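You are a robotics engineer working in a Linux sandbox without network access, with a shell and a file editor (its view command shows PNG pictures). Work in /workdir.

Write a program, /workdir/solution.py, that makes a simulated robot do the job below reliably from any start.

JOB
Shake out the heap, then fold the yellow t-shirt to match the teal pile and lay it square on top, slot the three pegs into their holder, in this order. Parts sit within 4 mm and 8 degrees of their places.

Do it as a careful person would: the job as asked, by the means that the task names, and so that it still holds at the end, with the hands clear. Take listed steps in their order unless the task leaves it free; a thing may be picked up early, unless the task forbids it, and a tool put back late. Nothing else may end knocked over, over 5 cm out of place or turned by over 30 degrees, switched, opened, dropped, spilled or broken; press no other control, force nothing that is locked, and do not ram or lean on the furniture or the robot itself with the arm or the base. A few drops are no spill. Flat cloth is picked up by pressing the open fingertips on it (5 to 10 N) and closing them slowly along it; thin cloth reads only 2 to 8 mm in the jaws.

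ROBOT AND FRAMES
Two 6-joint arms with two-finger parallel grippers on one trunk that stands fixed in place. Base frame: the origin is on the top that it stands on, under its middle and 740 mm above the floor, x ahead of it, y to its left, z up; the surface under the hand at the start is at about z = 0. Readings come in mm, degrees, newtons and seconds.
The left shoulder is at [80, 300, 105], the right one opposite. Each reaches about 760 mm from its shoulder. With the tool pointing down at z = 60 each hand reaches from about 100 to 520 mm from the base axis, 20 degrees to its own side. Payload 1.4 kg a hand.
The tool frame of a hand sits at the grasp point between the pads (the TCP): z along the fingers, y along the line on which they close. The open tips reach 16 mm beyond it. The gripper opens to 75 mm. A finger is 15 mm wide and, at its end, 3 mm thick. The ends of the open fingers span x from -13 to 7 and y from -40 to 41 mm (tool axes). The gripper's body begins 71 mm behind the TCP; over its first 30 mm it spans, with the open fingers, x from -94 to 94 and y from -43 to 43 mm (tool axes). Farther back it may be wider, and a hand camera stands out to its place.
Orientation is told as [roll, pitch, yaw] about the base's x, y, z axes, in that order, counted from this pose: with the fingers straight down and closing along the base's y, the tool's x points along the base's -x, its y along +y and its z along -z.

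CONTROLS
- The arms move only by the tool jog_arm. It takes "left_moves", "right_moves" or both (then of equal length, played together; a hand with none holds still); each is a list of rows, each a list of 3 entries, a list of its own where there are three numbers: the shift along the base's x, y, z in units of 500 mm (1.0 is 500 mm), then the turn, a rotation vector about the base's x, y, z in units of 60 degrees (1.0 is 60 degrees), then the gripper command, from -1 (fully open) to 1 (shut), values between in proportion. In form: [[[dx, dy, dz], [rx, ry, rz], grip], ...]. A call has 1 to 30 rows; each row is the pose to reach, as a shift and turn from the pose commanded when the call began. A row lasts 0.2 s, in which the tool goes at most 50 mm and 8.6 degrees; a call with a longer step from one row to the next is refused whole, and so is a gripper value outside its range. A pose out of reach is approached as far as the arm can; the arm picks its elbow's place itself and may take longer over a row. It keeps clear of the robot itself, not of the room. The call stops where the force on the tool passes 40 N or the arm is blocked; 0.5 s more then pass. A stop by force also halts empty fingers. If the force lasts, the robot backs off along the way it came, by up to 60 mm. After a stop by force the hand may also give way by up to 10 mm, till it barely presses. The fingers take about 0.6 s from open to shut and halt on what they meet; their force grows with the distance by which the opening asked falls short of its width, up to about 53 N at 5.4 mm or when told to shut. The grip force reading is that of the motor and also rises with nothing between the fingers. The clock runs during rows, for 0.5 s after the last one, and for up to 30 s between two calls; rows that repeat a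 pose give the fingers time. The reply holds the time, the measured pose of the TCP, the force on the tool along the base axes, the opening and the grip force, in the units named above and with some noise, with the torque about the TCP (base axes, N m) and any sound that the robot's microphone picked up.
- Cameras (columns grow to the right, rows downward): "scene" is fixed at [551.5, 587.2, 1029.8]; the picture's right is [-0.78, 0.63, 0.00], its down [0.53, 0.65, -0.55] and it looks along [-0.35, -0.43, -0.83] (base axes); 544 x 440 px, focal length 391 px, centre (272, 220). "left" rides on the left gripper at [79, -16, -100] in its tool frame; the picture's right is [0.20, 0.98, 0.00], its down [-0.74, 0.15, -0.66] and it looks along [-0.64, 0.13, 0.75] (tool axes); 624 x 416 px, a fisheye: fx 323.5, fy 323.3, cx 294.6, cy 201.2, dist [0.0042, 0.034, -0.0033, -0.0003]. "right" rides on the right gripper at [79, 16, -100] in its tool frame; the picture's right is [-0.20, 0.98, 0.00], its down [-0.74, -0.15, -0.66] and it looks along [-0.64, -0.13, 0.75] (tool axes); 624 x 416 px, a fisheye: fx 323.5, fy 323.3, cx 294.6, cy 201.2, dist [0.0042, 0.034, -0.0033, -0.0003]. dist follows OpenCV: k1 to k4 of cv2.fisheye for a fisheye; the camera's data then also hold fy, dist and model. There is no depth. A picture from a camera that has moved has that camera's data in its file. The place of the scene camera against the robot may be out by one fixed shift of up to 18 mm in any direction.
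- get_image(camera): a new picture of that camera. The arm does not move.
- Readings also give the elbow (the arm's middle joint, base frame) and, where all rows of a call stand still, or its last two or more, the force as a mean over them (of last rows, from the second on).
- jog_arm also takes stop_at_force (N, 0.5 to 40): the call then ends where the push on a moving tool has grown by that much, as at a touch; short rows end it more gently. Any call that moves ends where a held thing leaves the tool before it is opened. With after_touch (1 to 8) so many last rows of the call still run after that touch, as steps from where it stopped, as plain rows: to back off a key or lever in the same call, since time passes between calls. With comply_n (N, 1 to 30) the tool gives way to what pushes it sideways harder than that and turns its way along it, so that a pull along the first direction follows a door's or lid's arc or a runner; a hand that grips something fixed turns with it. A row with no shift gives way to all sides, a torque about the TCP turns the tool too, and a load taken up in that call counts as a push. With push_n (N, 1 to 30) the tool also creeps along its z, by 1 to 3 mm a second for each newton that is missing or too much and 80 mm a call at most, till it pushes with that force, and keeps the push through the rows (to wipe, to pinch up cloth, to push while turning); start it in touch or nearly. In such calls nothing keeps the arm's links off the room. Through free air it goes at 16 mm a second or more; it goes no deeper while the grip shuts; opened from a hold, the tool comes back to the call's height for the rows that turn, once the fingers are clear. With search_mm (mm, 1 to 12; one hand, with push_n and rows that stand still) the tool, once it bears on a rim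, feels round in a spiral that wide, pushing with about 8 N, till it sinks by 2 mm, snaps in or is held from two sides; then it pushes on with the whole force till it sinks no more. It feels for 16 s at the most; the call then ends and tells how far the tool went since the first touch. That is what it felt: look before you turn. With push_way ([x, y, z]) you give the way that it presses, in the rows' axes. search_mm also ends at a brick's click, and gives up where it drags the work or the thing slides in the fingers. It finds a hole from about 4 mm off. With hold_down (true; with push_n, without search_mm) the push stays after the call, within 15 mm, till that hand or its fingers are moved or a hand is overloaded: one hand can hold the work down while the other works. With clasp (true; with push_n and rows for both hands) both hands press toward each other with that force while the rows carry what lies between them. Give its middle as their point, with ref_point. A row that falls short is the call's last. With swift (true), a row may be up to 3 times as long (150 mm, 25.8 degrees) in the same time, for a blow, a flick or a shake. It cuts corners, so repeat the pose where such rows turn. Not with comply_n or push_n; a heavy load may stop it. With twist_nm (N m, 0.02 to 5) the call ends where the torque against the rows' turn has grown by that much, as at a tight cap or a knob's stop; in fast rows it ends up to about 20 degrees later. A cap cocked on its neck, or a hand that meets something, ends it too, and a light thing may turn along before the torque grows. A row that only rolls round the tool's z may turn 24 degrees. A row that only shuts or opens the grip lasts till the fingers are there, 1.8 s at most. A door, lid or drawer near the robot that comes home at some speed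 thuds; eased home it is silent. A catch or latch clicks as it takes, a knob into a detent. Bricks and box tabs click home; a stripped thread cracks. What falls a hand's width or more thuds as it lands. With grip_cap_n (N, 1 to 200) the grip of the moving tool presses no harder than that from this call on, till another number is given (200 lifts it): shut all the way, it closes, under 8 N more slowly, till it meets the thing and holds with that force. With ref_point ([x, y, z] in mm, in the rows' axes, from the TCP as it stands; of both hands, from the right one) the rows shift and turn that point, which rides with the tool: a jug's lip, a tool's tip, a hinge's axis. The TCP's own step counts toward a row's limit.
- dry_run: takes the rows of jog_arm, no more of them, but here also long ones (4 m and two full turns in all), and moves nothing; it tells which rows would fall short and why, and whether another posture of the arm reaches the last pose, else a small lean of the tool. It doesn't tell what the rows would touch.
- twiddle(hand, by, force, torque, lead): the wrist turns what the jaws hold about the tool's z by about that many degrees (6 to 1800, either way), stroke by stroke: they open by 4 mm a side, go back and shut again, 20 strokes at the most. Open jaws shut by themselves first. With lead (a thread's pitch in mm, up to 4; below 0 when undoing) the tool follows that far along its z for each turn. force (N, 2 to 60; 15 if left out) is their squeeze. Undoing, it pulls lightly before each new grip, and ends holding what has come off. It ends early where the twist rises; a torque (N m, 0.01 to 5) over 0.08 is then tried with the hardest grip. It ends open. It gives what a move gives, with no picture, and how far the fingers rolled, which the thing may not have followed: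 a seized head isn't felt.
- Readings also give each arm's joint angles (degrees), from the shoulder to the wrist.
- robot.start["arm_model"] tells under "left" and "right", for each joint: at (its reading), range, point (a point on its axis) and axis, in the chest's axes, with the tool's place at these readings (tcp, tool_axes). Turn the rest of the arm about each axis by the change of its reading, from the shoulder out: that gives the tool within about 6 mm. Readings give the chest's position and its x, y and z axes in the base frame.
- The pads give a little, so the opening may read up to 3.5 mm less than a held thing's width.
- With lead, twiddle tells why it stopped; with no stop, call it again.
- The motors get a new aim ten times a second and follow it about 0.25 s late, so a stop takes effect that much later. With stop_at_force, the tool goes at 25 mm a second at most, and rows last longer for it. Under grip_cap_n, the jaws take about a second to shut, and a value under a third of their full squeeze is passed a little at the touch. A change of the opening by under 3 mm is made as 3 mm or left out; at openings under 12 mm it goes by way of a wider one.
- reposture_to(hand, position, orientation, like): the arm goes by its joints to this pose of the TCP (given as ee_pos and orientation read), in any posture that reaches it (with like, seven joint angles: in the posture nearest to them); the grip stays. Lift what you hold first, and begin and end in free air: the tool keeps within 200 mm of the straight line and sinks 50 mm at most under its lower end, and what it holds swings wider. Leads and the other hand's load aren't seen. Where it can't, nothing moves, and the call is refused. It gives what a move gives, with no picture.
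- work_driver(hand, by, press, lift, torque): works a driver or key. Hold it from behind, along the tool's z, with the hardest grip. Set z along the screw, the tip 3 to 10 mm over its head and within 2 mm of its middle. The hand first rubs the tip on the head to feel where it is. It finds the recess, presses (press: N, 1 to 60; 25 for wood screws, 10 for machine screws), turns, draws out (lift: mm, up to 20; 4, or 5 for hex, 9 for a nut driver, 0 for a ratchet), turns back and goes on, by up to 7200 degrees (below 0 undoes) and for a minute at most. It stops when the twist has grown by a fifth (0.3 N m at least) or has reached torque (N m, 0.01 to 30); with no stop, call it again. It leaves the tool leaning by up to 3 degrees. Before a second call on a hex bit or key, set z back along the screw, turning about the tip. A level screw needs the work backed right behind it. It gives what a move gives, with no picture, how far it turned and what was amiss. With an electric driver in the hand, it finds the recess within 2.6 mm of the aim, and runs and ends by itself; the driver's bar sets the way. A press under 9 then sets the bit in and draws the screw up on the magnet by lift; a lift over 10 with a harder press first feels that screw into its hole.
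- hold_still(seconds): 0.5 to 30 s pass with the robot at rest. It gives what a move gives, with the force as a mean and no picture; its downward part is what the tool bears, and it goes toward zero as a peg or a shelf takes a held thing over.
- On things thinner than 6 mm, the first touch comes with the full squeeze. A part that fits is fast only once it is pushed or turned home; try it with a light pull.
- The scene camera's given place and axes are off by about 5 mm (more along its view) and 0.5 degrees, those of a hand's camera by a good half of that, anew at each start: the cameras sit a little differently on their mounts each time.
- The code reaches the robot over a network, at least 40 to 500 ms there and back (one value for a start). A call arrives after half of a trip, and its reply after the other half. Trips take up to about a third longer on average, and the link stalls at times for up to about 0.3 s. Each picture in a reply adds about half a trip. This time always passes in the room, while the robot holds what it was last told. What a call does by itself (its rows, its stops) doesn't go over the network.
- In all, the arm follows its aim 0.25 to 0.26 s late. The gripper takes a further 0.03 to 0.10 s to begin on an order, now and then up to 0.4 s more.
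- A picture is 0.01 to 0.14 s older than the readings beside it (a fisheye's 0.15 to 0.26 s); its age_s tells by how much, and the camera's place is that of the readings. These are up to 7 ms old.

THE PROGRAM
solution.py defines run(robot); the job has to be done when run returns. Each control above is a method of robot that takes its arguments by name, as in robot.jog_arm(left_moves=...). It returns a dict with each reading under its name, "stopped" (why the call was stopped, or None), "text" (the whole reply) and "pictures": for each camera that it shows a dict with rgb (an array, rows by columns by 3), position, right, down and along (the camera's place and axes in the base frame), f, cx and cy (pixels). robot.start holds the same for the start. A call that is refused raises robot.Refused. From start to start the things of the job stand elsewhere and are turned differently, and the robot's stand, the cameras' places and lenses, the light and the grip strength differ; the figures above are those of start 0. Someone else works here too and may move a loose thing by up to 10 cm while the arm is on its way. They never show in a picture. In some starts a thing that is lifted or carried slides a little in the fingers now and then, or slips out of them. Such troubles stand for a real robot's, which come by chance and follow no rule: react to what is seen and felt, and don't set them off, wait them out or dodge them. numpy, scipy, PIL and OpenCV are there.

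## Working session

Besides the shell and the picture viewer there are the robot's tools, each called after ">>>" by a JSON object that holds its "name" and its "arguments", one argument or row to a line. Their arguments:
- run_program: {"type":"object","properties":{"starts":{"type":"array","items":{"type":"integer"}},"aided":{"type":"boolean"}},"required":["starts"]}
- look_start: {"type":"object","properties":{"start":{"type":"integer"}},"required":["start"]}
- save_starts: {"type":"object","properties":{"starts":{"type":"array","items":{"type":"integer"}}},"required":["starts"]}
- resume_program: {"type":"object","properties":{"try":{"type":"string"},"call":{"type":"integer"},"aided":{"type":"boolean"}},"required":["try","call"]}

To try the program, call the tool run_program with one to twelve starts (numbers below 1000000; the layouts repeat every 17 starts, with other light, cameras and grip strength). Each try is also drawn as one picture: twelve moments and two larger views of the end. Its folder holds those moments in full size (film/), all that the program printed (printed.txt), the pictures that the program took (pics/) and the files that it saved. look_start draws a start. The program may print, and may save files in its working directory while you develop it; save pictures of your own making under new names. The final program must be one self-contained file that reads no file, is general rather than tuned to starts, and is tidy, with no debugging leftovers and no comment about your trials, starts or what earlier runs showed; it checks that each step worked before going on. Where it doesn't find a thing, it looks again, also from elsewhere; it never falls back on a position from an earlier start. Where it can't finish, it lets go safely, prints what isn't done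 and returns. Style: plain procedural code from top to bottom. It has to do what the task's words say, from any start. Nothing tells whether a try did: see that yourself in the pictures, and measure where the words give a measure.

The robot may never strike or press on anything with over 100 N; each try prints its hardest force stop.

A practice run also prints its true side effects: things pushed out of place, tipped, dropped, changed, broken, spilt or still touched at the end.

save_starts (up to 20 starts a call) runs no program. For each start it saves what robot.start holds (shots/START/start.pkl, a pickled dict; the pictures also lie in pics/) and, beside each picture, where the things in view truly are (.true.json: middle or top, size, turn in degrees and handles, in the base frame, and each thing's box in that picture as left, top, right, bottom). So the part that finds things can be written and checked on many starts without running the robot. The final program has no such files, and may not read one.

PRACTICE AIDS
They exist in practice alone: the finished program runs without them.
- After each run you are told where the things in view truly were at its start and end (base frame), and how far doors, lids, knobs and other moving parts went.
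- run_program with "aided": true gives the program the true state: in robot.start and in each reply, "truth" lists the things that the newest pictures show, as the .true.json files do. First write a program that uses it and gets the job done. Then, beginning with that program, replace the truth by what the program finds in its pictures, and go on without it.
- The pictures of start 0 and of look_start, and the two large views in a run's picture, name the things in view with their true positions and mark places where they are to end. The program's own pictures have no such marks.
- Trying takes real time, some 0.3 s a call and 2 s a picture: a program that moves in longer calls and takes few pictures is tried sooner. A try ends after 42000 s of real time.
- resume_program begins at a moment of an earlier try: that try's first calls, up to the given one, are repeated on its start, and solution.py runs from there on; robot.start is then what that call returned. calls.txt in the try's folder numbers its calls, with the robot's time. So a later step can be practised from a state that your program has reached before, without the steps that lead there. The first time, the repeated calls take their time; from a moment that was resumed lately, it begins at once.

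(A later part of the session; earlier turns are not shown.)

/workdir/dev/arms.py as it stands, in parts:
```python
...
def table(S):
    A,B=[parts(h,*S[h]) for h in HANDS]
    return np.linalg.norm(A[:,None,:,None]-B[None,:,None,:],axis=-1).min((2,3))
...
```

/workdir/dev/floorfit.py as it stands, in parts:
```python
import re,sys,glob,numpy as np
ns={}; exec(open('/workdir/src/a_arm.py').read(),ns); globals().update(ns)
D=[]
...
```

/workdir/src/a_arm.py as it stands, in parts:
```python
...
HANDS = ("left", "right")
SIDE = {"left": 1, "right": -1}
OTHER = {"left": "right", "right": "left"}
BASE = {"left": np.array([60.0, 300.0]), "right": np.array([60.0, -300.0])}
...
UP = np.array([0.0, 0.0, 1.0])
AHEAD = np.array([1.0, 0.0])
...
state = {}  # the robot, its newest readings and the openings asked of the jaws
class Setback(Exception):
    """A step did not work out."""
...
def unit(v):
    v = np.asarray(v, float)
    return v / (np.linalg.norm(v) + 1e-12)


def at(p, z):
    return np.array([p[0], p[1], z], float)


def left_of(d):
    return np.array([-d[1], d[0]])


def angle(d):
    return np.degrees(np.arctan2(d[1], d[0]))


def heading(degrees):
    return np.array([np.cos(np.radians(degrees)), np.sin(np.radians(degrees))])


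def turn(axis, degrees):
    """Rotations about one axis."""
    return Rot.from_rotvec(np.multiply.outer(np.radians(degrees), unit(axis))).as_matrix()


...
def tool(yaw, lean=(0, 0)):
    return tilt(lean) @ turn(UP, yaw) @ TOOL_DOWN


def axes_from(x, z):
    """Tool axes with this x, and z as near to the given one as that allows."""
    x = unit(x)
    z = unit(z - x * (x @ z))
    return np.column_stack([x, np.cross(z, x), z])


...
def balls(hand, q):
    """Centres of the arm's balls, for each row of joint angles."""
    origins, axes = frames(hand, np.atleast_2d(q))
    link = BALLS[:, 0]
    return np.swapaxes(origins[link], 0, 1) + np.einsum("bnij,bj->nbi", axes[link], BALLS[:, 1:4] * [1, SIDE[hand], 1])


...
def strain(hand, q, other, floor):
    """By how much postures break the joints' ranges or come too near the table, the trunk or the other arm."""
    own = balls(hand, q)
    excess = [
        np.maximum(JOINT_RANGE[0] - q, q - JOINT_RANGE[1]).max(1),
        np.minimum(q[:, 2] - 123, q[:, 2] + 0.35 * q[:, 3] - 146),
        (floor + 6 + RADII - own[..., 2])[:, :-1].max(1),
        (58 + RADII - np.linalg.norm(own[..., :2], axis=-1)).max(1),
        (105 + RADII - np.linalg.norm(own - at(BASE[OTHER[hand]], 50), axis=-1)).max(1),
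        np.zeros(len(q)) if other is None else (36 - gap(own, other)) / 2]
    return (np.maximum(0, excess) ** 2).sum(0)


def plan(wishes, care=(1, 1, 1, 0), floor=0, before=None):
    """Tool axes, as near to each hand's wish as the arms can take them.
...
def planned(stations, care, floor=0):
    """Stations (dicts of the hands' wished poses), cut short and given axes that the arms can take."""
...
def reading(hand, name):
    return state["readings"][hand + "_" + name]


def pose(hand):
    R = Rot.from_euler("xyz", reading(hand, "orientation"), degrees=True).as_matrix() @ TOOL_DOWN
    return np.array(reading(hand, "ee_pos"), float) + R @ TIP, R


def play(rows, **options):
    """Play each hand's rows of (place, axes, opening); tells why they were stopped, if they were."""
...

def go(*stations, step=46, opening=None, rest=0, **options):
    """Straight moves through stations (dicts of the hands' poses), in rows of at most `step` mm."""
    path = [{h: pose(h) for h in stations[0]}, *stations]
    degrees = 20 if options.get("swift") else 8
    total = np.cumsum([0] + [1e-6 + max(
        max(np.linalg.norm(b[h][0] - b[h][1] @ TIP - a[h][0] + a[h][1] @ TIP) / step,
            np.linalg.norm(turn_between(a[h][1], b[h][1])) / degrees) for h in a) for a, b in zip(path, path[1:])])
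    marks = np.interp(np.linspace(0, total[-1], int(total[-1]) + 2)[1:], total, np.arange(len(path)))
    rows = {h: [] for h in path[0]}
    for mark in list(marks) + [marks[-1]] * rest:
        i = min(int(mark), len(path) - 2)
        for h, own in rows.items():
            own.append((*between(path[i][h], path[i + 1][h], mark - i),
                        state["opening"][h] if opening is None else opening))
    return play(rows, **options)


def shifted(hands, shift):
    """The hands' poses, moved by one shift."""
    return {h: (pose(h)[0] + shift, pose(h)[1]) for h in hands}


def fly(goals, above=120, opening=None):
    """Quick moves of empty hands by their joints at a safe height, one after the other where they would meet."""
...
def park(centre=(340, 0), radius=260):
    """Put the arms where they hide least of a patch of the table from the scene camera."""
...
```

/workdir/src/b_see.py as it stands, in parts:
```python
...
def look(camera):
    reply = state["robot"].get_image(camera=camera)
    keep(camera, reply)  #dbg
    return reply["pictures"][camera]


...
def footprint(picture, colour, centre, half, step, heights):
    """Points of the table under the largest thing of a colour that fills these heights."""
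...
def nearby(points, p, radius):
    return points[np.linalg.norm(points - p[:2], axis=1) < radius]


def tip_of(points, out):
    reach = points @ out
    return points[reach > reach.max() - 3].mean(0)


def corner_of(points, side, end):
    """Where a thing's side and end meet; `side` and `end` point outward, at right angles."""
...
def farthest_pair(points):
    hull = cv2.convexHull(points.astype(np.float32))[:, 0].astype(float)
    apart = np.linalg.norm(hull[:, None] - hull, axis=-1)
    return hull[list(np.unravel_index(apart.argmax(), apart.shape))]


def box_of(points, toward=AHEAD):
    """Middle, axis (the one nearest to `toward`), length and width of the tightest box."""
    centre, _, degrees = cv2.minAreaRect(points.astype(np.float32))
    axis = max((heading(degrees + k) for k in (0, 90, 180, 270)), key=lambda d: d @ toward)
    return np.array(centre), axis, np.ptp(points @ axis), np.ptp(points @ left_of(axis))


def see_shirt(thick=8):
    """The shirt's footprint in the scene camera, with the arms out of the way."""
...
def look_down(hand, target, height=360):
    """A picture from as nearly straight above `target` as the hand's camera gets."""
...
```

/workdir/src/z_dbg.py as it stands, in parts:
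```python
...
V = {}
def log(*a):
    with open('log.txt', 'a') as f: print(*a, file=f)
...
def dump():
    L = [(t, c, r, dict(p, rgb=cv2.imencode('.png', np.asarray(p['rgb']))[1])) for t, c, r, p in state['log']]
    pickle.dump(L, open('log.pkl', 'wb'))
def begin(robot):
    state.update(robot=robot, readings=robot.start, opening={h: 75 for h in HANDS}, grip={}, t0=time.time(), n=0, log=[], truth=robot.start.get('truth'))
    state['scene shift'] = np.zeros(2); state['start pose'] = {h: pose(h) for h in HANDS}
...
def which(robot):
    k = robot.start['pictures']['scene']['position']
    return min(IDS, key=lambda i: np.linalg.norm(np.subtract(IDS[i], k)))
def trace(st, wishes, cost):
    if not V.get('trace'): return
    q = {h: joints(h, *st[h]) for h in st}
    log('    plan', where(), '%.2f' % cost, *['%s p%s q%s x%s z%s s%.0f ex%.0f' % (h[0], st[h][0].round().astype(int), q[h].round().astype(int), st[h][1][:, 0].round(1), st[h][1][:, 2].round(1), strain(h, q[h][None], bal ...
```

View /tmp/m1.jpg

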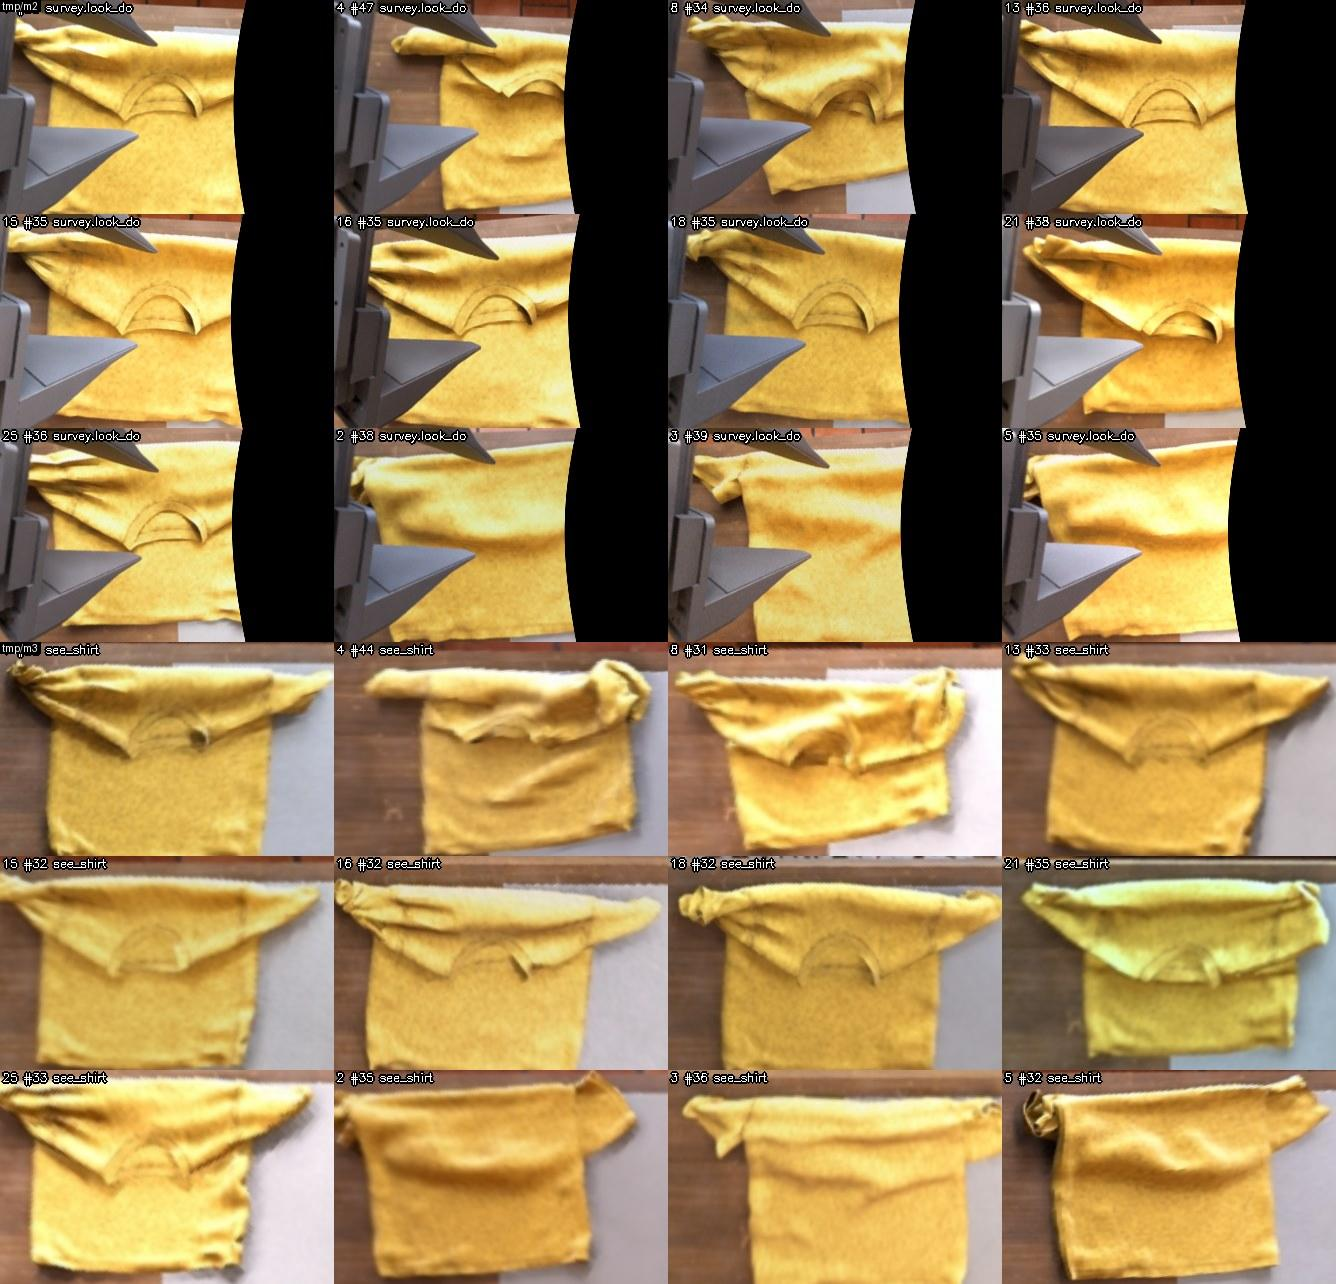

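```bash
cd /workdir; mkdir -p old; cp -r src old/src14; python3 - <<'E'
import re
p='src/a_arm.py'; s=open(p).read()
s=s.replace("""    own = balls(hand, q)
    excess = [""","""    own = balls(hand, q)
    shoulder, elbow, pitch = np.radians([q[:, 1], q[:, 1:3].sum(1) - 13.77, q[:, 1:4].sum(1)])
    excess = [
        (12 - 264 * np.sin(shoulder) - 252.2 * np.sin(elbow) - 73.9 * np.sin(pitch)) / 4,""")
s=s.replace('"""By how much postures break the joints\' ranges or come too near the table, the trunk or the other arm."""','"""By how much postures break the joints\' ranges or come too near the arm\'s own axis, the table,\n    the trunk or the other arm."""')
open(p,'w').write(s)
E
cat > src/c_cloth.py <<'E'
# ---------------------------------------------------------------- holding cloth

HOVER = 55  # how far the hand stands back to look at what it is to pinch
ALONG_EDGE = (1, 0.12, 0.12, 0)  # cloth bends freely about the fingertips' edge, the tool's x


def held(hand):
    return reading(hand, "grip_width") > 0.8


def spot(p, inward, depth, find, camera=None, trust=0):
    """A place to pinch, `depth` mm in from the cloth's edge at p. `find` picks p anew from the points seen around it.

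    `camera` is the side on which the hand's camera is to be, if it matters, and `trust` the weight that p keeps
    along the camera's line of sight.
    """
    p = np.asarray(p[:2], float)
    return {"seen": p, "p": p, "inward": unit(inward), "depth": depth, "find": find, "camera": camera, "trust": trust}


def tip_spot(p, out, depth, inward=None, camera=None):
    """On the tip of the cloth at p, which points along `out`."""
    def find(near):
        return tip_of(near - np.outer(((near - p) @ left_of(out)) ** 2 / 60, out), out)
    return spot(p, -out if inward is None else inward, depth, find, camera)


def edge_spot(points, side, end, back, depth, slant=0, camera=None, trust=0):
    """On the edge that faces `side`, `back` mm from its corner with the edge that faces `end`;
    the pinch goes in by `slant` degrees askew, toward the diagonal."""
    def find(near):
        return corner_of(near, side, end) - end * back
    return spot(find(points), -heading(slant) @ [side, end], depth, find, camera, trust)


def pinch_axes(spots, slope):
    """Tool axes for closing across each edge, with the inner fingertip raised by `slope` degrees."""
    options = []
    for turns in product((0, 180), repeat=len(spots)):
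        wishes = {}
        for (h, s), extra in zip(spots.items(), turns):
            R = tool(angle(s["inward"]) + 90 + extra, s["inward"] * slope)
            if s["camera"] is None or R[:2, 0] @ s["camera"] > 0:
                wishes[h] = np.array([at(s["p"] - R[:2, 2] * HOVER / 2, HOVER), at(s["p"] - s["inward"] * 4, 8),
                                      at(s["p"] + s["inward"] * s["depth"], 3)]), R
        if len(wishes) == len(spots):
            options.append(plan(wishes, (0.15, 1, 0.15, 12)))
    axes, cost = min(options, key=lambda o: o[1])
    trace({h: (at(s['p'], 3), axes[h]) for h, s in spots.items()}, None, cost)  #dbg
    return axes


def jaws(s, R):
    """The line from the outer to the inner fingertip for a pinch at this spot."""
    across = R[:, 1] * np.sign(R[:2, 1] @ s["inward"])
    return across * min(75, (s["depth"] + 13) / np.hypot(*across[:2]))


def over(spots, axes, height, back=0):
    """Poses with the lower fingertip this high over each spot; the arms sag as the tool pitches."""
    poses = {}
    for h, s in spots.items():
        R, line = axes[h], jaws(s, axes[h])
        middle = s["p"] + s["inward"] * s["depth"] - line[:2] / 2 - R[:2, 2] * back
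        poses[h] = at(middle, height + abs(line[2]) / 2 + 16 * abs(R[2, 0])), R
    return poses


def aim(spots, thick, slope, above):
    """Bring the open hands over the spots and correct these by the hands' cameras; gives the tool axes."""
    axes = pinch_axes(spots, slope)
    for _ in range(3):
        state["opening"].update({h: np.linalg.norm(jaws(s, axes[h])) for h, s in spots.items()})
        fly(over(spots, axes, HOVER, HOVER / 2), above)
        moved = 0
        for h, s in spots.items():
            picture, floor = look(h), 1 + 10 * abs(axes[h][2, 0])
            near = nearby(footprint(picture, yellow, s["p"], 85, 1, (floor, floor + thick)), s["p"], 70)
            if len(near) < 150:
                raise Setback("the cloth is not where it was seen")
            change = s["find"](near) - s["p"]
            log('  refine', h, s['p'].round(), change.round(1))  #dbg
            sight = unit(s["p"] - picture["position"][:2])
            s["p"] = s["p"] + change - sight * np.clip(change @ sight, -30, 30) * s["trust"]
            s["camera"] = axes[h][:2, 0]
            moved = max(moved, np.linalg.norm(change))
        if moved > 5:
            axes = pinch_axes(spots, slope)
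        if moved < 24:
            break
    return axes


def pinch(spots, thick, slope, above):
    """Set one fingertip inside each edge and sweep the edge against it with the other."""
    axes = aim(spots, thick, slope, above)
    go(over(spots, axes, thick + 16), over(spots, axes, 3), step=24)
    if V['pics']: [look(h) for h in spots]  #dbg
    rows = {}
    for h, s in spots.items():
        (p, R), line = pose(h), jaws(s, axes[h])
        closing = line * [1, 1, -np.sign(line[2])] / 2
        rows[h] = [(p + closing * (1 - share), R, state["opening"][h] * share)
                   for share in (1, 1, 1, 1, 0.8, 0.6, 0.4, 0.2, 0, 0)]
    play(rows, push_n=V['push'], push_way=[0, 0, -1])
    for h, s in spots.items():
        state["grip"][h] = dict(s, pose=pose(h))


def take(spots, thick=6, slope=6, above=110, least=0.8):
    """Pinch the cloth at these spots, deeper where a hand gets less than `least` mm of it."""
    for attempt in range(3):
        pinch(spots, thick, slope, above)
        spots = {h: dict(s, depth=s["depth"] + 7, trust=0) for h, s in spots.items()
                 if reading(h, "grip_width") < (least if attempt < 2 else 0.8)}
        if not spots:
            return
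        log('MISS', list(spots))  #dbg
        let_go({h: -s["inward"] * 20 for h, s in spots.items()})
    raise Setback("the fingers do not get hold of the cloth")


def carry(stations, care=ALONG_EDGE, floor=0, **options):
    """Move with cloth in the hands and check that it is still there."""
    route = planned(stations, care, floor)
    for _ in range(2):
        stopped = go(*route, **options)
        if not all(held(h) for h in route[0]):
            raise Setback("the cloth slipped from the fingers")
        if not stopped:
            return
        away = [sum(np.linalg.norm(p - pose(h)[0]) for h, (p, _) in station.items()) for station in route]
        route = route[np.argmin(away):]
    raise Setback("the arm was stopped: " + stopped)


def let_go(sweeps, gap=16):
    """Open the hands and brush the pinched edges flat, each along its sweep."""
    if V['pics'] or V.pop('once', 0): [look(h) for h in sweeps]  #dbg
    raised = {h: (pose(h)[0] + UP * abs(pose(h)[1][2, 1]) * gap / 2, pose(h)[1]) for h in sweeps}
    route = planned([{h: (p + at(sweeps[h] * share, rise), R) for h, (p, R) in raised.items()}
                     for share, rise in ((1, 4), (1.3, 60))], (1, 1, 1, 0))
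    state["opening"].update({h: reading(h, "grip_width") + gap for h in sweeps})
    go(raised, *route, step=28, wait=3)


def span():
    return np.linalg.norm(pose("left")[0] - pose("right")[0])


def midpoint():
    return (pose("left")[0] + pose("right")[0])[:2] / 2


def tension():
    across = unit(pose("left")[0] - pose("right")[0])
    return (np.array(reading("right", "wrist_force")) - reading("left", "wrist_force")) @ across / 2


def follow(hand, rotation, lean):
    """Tool axes that keep the fingertips' edge along the pinched cloth, turned by `rotation` since the pinch;
    `lean` is how far the fingertips point toward the cloth."""
    grip = state["grip"][hand]
    inward = at(grip["inward"], 0)
    edge = np.cross(UP, inward)
    edge *= np.sign(edge @ grip["pose"][1][:, 0])
    return axes_from(rotation @ edge, rotation @ inward * np.tan(np.radians(lean)) - UP)


def pair(centre, half, z, yaw=0, hang=0, lean=10):
    """Both hands `half` mm to the left and right of a centre, turned with the cloth that they hold:
    the line between them to `yaw`, and the cloth about that line by `hang` degrees."""
    grips = state["grip"]
    line = at(left_of(heading(yaw)), 0)
    swing = turn(UP, angle(line) - angle(grips["left"]["pose"][0] - grips["right"]["pose"][0]))
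    return {h: (at(centre, z) + SIDE[h] * half * line, follow(h, turn(line, hang) @ swing, lean)) for h in HANDS}


def fold(line, out, rise, end, lean, brush):
    """Turn the held cloth over, like a page, about a line; `out` points from the line toward the hands."""
    hinge = at(left_of(out), 0)
    apart = np.sign((pose("left")[0] - pose("right")[0]) @ hinge) * hinge
    stations = [{} for _ in range(10)]
    for h, grip in state["grip"].items():
        inside = grip["inward"] * grip["depth"]
        radius = (grip["seen"] + inside - line[h]) @ out
        start, goal = pose(h)[0], at(grip["p"] + inside - 2 * radius * out, end) + SIDE[h] * apart * V['taut']
        log('  fold', h, 'radius', round(radius), 'start', start.round(), 'nominal', (grip['p'] + inside).round(), 'goal', goal.round())  #dbg
        for station, t in zip(stations, np.linspace(0.1, 1, 10)):
            station[h] = (start + (goal - start) * (1 - np.cos(np.pi * t)) / 2 + UP * radius * rise * np.sin(np.pi * t),
                          follow(h, turn(hinge, -180 * t), 6 + (lean - 6) * t))
    carry(stations, step=34)
    V['once'] = 1  #dbg
    let_go({h: -brush * (g["inward"] - 2 * out * (g["inward"] @ out)) for h, g in state["grip"].items()})


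E
cat > src/d_shirt.py <<'E'
# ---------------------------------------------------------------- shaking out

MIDDLE = 35  # the shirt is laid out along this y, where both hands reach all of it


def take_heap():
    """Pinch the heap at the two points of its outline that lie farthest apart, dragging it within reach first."""
    for _ in range(3):
        centre = see_shirt().mean(0)
        points = footprint(look_down("left", at(centre, 0)), yellow, centre, 280, 1.5, (1, 6))
        a, b = sorted(farthest_pair(points), key=lambda p: -p[1])
        spots = {"left": tip_spot(a, unit(a - b), 27, camera=-AHEAD), "right": tip_spot(b, unit(b - a), 27, camera=-AHEAD)}
        far = [h for h in HANDS if np.linalg.norm(spots[h]["p"] - BASE[h]) > 585]
        if not far:
            return take(spots, above=160)
        hand, s = OTHER[far[0]], spots[far[0]]
        take({hand: s}, above=160)
        goal = np.array([400, MIDDLE + SIDE[hand] * 25])
        carry([shifted([hand], UP * 25), {hand: (at(goal, 25), pose(hand)[1])}, {hand: (at(goal, 12), pose(hand)[1])}])
        let_go({hand: -s["inward"] * 22})
    raise Setback("the shirt is out of reach")


def shake_and_lay():
    """Hang the shirt between the hands, pull it taut, shake it and draw it flat onto the table."""
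    def hands(x, z):
        return {h: (np.array([x, MIDDLE + SIDE[h] * half, z]), tool(0)) for h in HANDS}

    care = (0.2, 1, 0.2, 0)
    half = max(span() / 2, 160)
    carry([shifted(HANDS, UP * 130), hands(380, 430)], care)
    excess = 0
    while half < 240:
        before, step = span() / 2, min(35 if half < 180 else 25, 249 - half)
        half = before + step
        carry([hands(380, 430)], care)
        excess += max(0, half - span() / 2)
        half = span() / 2
        log('span', span(), 'tension', tension(), 'excess', excess)  #dbg
        if half - before < step * 0.6 or tension() > 7:
            break
    half -= min(excess, 25) + 3
    (p, R), (q, S) = planned([hands(380, 430)], care)[-1].values()
    jerk = np.array([60, 0, -40])
    play({"left": [(p + jerk * k, R, 0) for k in (0, 1, 0, 1, 0)], "right": [(q + jerk * k, S, 0) for k in (0, 1, 0, 1, 0)]},
         swift=True)
    carry([hands(222, 360)], care, rest=1)
    carry([hands(x, z) for x, z in ((247, 330), (318, 251), (434, 134), (520, 45), (548, 16))], care)
    let_go({h: np.array([6.0, SIDE[h] * 22]) for h in HANDS}, 24)


def body_frame(points):
    """Middle of the hem, direction toward the collar, width and fill of the shirt's lower body."""
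    along = AHEAD
    for _ in range(3):
        s = points @ along
        body = points[s < np.percentile(s, 0.5) + 190]
        _, along, length, width = box_of(body, along)
    s, t = body @ along, body @ left_of(along)
    hem = along * np.percentile(s, 2) + left_of(along) * np.mean(np.percentile(t, [2, 98]))
    log('  body', hem.round(), angle(along).round(1), 'width', width.round(), 'fill', (4 * len(body) / length / width).round(2), 'length', np.ptp(points @ along).round(), 'span', np.ptp(points @ left_of(along)).round())  #dbg
    return hem, along, width, 4 * len(body) / (length * width)


def take_hem(points, along, left, camera=None, slants=(0, 0)):
    """Pinch the hem at its corners, the left hand at the one that lies toward `left`."""
    s = points @ along
    end = points[s < s.min() + 80]
    side = left_of(along) * np.sign(left_of(along) @ left)
    take({h: edge_spot(end, -along, SIDE[h] * side, 22 - slant / 2, 25, slant, camera) for h, slant in zip(HANDS, slants)})
    state["scene shift"] = state["scene shift"] + np.mean([g["p"] - g["seen"] for g in state["grip"].values()], 0)
    log('  scene shift', state['scene shift'].round(1))  #dbg


def lay_by_hem():
    """Hang the shirt by its hem and draw it flat onto the table, hem toward the robot."""
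    half, (x0, y0), far = state["half"] + 2, midpoint(), 600
    path = ((x0 + 10, 120, 40), (x0 + 70, 260, 70), (x0 + 170, 390, 85), (far, V['top'], 90))
    carry([pair((min(x, far), np.interp(z, [120, 400], [y0, MIDDLE])), half, z, 0, hang)
           for x, z, hang in path if z > pose("left")[0][2]], rest=2)
    end = V['hemx'] + 21
    path = ((1, V['drop'], 85), (0.8, 300, 75), (0.5, 195, 55), (0.22, 90, 35), (0.06, 32, 15), (0, 10, 0))
    carry([pair((end + (far - end) * share, MIDDLE), half, z, 0, hang, 20) for share, z, hang in path], step=40)
    let_go({h: np.array([-26.0, SIDE[h] * 5]) for h in HANDS})


def turn_over(points, along):
    """Lay the shirt crosswise by its hem and take the hem again with the hands changed."""
    left = left_of(AHEAD)
    take_hem(points, along, left, left, (0, 20))
    half, (x0, y0) = span() / 2, midpoint()
    carry([pair((x, y), half, z, yaw, hang, 15) for x, y, z, yaw, hang in
           ((x0 + 10, y0, 120, 0, 40), (x0 + 60, y0, 260, 0, 70), (380, y0, 410, 10, 90), (380, 130, 410, 35, 90),
            (360, 220, 340, 60, 85), (325, 200, 230, 80, 65), (310, 110, 90, 90, 35), (310, 45, 12, 90, 0))])
    let_go({h: -26 * left - 5 * SIDE[h] * AHEAD for h in HANDS})
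    take_hem(see_shirt(), left, AHEAD, -AHEAD)
    state["half"], (x0, y0) = span() / 2, midpoint()
    carry([pair((x, y), state["half"], z, yaw, hang) for x, y, z, yaw, hang in
           ((x0, y0 + 10, 120, -90, 40), (x0 + 20, y0 + 40, 260, -70, 70), (380, 70, 400, -35, 90), (440, 40, 420, 0, 90))])


# ---------------------------------------------------------------- folding

def sleeve_spot(points, hem, along, hand):
    out = SIDE[hand] * left_of(along)
    s = (points - hem) @ along
    return tip_spot(tip_of(points[(s > 275) & (s < 375)], out), out, V['sdepth'], camera=-AHEAD)


def spread_sleeves(points, hem, along):
    """Pull both sleeves taut."""
    take({h: sleeve_spot(points, hem, along, h) for h in HANDS})
    centre, half = midpoint(), span() / 2
    yaw = angle(pose("left")[0] - pose("right")[0]) - 90
    wide = min(half + V['spull'], 236)
    carry([pair(centre, half + 8, V['slift'], yaw), pair(centre, wide, V['slift'], yaw), pair(centre, wide, 16, yaw)],
          step=30, rest=1)
    log('  spread', 2 * half, 2 * wide, span(), tension())  #dbg
    go(pair(centre, span() / 2 - 6, 10, yaw))
    let_go({h: SIDE[h] * 24 * left_of(heading(yaw)) for h in HANDS})


def fold_side(points, hem, along, hand, widths):
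    """Fold the side and sleeve that lie toward this hand onto the shirt's back, `widths` from its middle
    at the chest and at the hem."""
    out = SIDE[hand] * left_of(along)
    end = points[(points - hem) @ along < 80]
    far = np.linalg.norm(corner_of(end, out, -along) - BASE[OTHER[hand]]) > V['sfar']
    corner = edge_spot(end, out, -along, *((V['sback'], V['hdepth'], 35) if far else (20, 21, 0)), camera=-AHEAD)
    take({hand: sleeve_spot(points, hem, along, hand), OTHER[hand]: corner})
    fold({hand: hem + out * (widths[0] + V['in_top']), OTHER[hand]: hem + out * (widths[1] + V['in_hem'])},
         out, V['rise'], 12, V['trail'], V['brush'])


def edges(points, hem, along, hand):
    """How far the side toward this hand lies from the shirt's middle, at the chest and at the hem."""
    s, t = (points - hem) @ along, SIDE[hand] * (points - hem) @ left_of(along)
    found = np.array([np.percentile(t[abs(s - level) < 35], 99.5) for level in (325, 45)])
    log('  edges', hand, found.round())  #dbg
    return found


def corner_spots(points, along, back, depth, slant, trust):
    """The side edges of a strip, near its far end."""
    s = points @ along
    return {h: edge_spot(points[s > s.max() - 90], SIDE[h] * left_of(along), along, back, depth, slant, -along, trust)
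            for h in HANDS}


def fold_in_half(points, along, length):
    """Lay the shoulders over the hem, so that the shirt becomes this long."""
    line = tip_of(points, along) - along * (length + V['loss'])
    take(corner_spots(points, along, V['cback'], V['cdepth'], V['cslant'], 0.5), thick=12, slope=V['cslope'])
    fold({h: line for h in HANDS}, along, V['crise'], V['cend'], 25, V['cdepth'])


# ---------------------------------------------------------------- the pile

PILE_TOP = 50
BOARD_RIM = 16  # how far the laundry board stands out from under the pile


def see_pile(centre=(300, -400)):
    """Middle, long axis, length and width of the teal pile in the scene camera."""
    points = footprint(look("scene"), teal, centre, 330, 2, (12, PILE_TOP))
    if len(points) < 5000:
        raise Setback("the teal pile is not in sight")
    box = box_of(points + state["scene shift"])
    log('  pile', box[0].round(), angle(box[1]).round(1), box[2].round(), box[3].round(), 'shift', state['scene shift'].round())  #dbg
    return box


def push_board(centre, along, width, shift, top=PILE_TOP):
    """Slide the laundry board, with all on it, by pushing its long edge with two fingertips."""
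    hand = "right"
    way = unit(shift)
    normal = left_of(along) * np.sign(left_of(along) @ way)
    edge = centre - way * (width / 2 + BOARD_RIM) / (way @ normal)
    edge += along * np.clip(306 - edge[0], 0, V['boff'])
    R = tool(angle(normal) - 180, normal * V['blean'])

    def station(p, z):
        return {hand: (at(p, z), plan({hand: (at(p, z), R)}, (0.2, 1, 0.2, 12), -10)[0][hand])}

    fly(station(edge - normal * 50, top + 10), top + 60, V['bopen'])
    picture = look(hand)
    near = np.concatenate([footprint(picture, colour, edge, 110, 1, (14, 45)) for colour in (teal, yellow)])
    near = near[(abs((near - edge) @ along) < 50) & (abs((near - edge) @ normal) < 70)]
    log('  board edge', len(near) and np.percentile((near - edge) @ normal, 1) - BOARD_RIM)  #dbg
    start, end = edge - normal * 30, edge + shift - normal * 3
    go(station(start, 40), station(start, 3), step=25)
    track = [station(p, pose(hand)[0][2]) for p in np.linspace(start, end, 7)]
    if V['pics']: look(hand)  #dbg
    go(*track, step=V['bstep'], wait=4, rest=1, push_n=V['bpush'], push_way=[0, 0, -1])
    look(hand)  #dbg
    go(station(end - normal * 14, 12), station(end - normal * 40, top + 40))


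def stack(points, along, pile):
    """Lift the folded shirt by its fold and draw it onto the pile."""
    centre, axis, length, width = pile
    middle, along, own_length, own_width = box_of(points, along)
    log('  packet', middle.round(), angle(along).round(1), own_length.round(), own_width.round())  #dbg
    views = {h: (at(centre + axis * (length / 2 - 25) + SIDE[h] * left_of(axis) * width / 2, PILE_TOP + HOVER), tool(angle(axis), -SIDE[h] * left_of(axis) * 10)) for h in HANDS}  #dbg
    axes = plan(views)[0]  #dbg
    fly({h: (views[h][0], axes[h]) for h in HANDS}, 130, 75)  #dbg
    for h in HANDS: look(h)  #dbg
    take(corner_spots(points, along, V['pback'], V['pdepth'], V['pslant'], 0.3), thick=22, slope=V['pslope'], least=2.4)
    grips = state["grip"]
    seen = {h: g["seen"] + g["inward"] * g["depth"] - middle for h, g in grips.items()}
    ahead = np.mean([p @ along for p in seen.values()])
    aside = np.mean([p @ left_of(along) for p in seen.values()])
    error = np.mean([g["p"] - g["seen"] for g in grips.values()], 0)
    end = centre + error + axis * (ahead + V['pout']) + left_of(axis) * aside
    line = angle(seen["left"] - seen["right"]) - 90
    yaw, half, start = line + angle(axis) - angle(along), span() / 2 + V['ptaut'], midpoint()
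    hang, roll, lean = ahead + own_length / 2, V['proll'], V['plean']
    top = PILE_TOP + hang + V['pclear']
    log('  stack end', end.round(), 'yaw', round(yaw), 'hang', round(hang), 'error', error.round())  #dbg
    carry([pair(start - along * s, half, z, line, -a * roll, lean) for s, z, a in
           ((3, 50, 15), (15, hang * 0.6, 55), (20, hang + 10, 85), (20, top + 10, 90))] +
          [pair(end - axis * s, half, z, yaw, -90 * roll, lean) for s, z in ((hang * 0.4, top + 10), (hang + V['pdrag'], top))],
          V['pcare'], step=34, rest=3)
    for h in (*HANDS, 'scene'): look(h)  #dbg
    path = ((0.82, 0.9, 80), (0.52, 0.63, 55), (0.22, 0.32, 30), (0.05, 0.14, 10), (0, V['pend'] / hang, 0))
    carry([pair(end - axis * s * hang, half, PILE_TOP + z * hang, yaw, -a * roll, lean) for s, z, a in path],
          V['pcare'], floor=PILE_TOP - 20, step=V['pstep'])
    V['once'] = 1  #dbg
    let_go({h: -V['pbrush'] * turn(UP, yaw - line)[:2, :2] @ g["inward"] for h, g in grips.items()}, V['pgap'])


E
python3 - <<'E'
p='/workdir/src/a_arm.py'; s=open(p).read()
s=s.replace('def go(*stations, step=46, opening=None, rest=0, **options):\n    """Straight moves through stations (dicts of the hands\' poses), in rows of at most `step` mm."""','def go(*stations, step=46, opening=None, wait=0, rest=0, **options):\n    """Straight moves through stations (dicts of the hands\' poses), in rows of at most `step` mm,\n    with `wait` rows at the first station and `rest` rows at the last."""')
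s=s.replace("""    rows = {h: [] for h in path[0]}
    for mark in list(marks) + [marks[-1]] * rest:""","""    rows = {h: [] for h in path[0]}
    for mark in sorted([*marks, *[1] * wait, *[marks[-1]] * rest]):""")
open(p,'w').write(s)
E
cat > src/job15.py <<'E'
def survey(hand, p, z=0, height=360):
    look_down(hand, at(p, z), height)
def job():
    park(); see_pile()
    take_heap(); shake_and_lay()
    points = see_shirt(); hem, along, _, _ = body_frame(points)
    survey('left', hem + along * 170, height=280)
    if V['A']: turn_over(points, along)
    else:
        take_hem(points, along, left_of(AHEAD)); state['half'] = span() / 2
    lay_by_hem()
    points = see_shirt(); hem, along, _, _ = body_frame(points)
    survey('left', hem + along * 340, height=280)
    if V['spull']:
        spread_sleeves(points, hem, along)
        points = see_shirt(); hem, along, _, _ = body_frame(points)
    widths = np.array([94.5, 94.5])
    for hand in V['order']:
        fold_side(points, hem, along, hand, widths)
        points = see_shirt(12)
        widths = 94.5 - 0.6 * np.clip(edges(points, hem, along, hand) - 94.5, -20, 20)
    edges(points, hem, along, V['order'][0])
    survey('right', hem + along * 250, height=330); park()
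    fold_in_half(points, along, 226)
    points = see_shirt(22)
    survey('left', points.mean(0), 15, 280); park((300, -400), 200)
    home = centre, axis, length, width = see_pile()
    goal = np.array([min(centre[0] + 12, 294), points[:, 1].min() - V['room']])
    push_board(centre, axis, width, goal - centre)
    points = see_shirt(22); pile = see_pile(goal)
    stack(points, along, pile)
    survey('left', pile[0], 60, 280); survey('right', pile[0], 60, 280); see_shirt()
    push_board(pile[0], pile[1], pile[3], home[0] + [6, 0] - pile[0], 90)
    survey('right', home[0], 60, 280); park((300, -450), 200); look('scene')
def run(robot):
    begin(robot); V.update(VAR[which(robot)]); log(V)
    try: job()
    except Setback as e: log('STOPPED', e); print('STOPPED', e); look('scene')
    finally: dump()
DEF = dict(trace=0, pics=0, A=0, push=7, taut=3, top=430, drop=370, hemx=165, order=('left', 'right'), spull=40, slift=30, sdepth=22,
    sfar=450, sback=6, hdepth=25, in_top=4, in_hem=8, rise=.75, trail=25, brush=22,
    cslant=30, cback=4, cdepth=28, cslope=15, crise=.7, cend=16, loss=17, room=158,
    boff=14, blean=18, bopen=64, bpush=5, bstep=18,
    pslant=0, pback=26, pdepth=27, pslope=18, ptaut=5, pout=0, proll=.45, plean=15, pclear=8, pdrag=0, pcare=(.6, .3, .3, 0), pend=20, pstep=28, pbrush=30, pgap=16)
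VAR = {i: dict(DEF) for i in range(40)}
E
sed -i 's/^def shirt.*//' src/fk.py; cat src/fk.py | head -5
```

```text
def frames(hand, q):
    q = np.radians(q); out = np.array([np.cos(q[0]), np.sin(q[0]), 0]); left = np.array([-out[1], out[0], 0])
    def F(a): return np.array([out*np.cos(a) - UP*np.sin(a), left, out*np.sin(a) + UP*np.cos(a)]).T
    sh = at(BASE[hand], 105) + 20*out; A = F(q[1]); el = sh + 264*A[:, 2]
    B = F(q[1]+q[2]-np.radians(13.77)); w1 = el + 252.2*B[:, 2]
```

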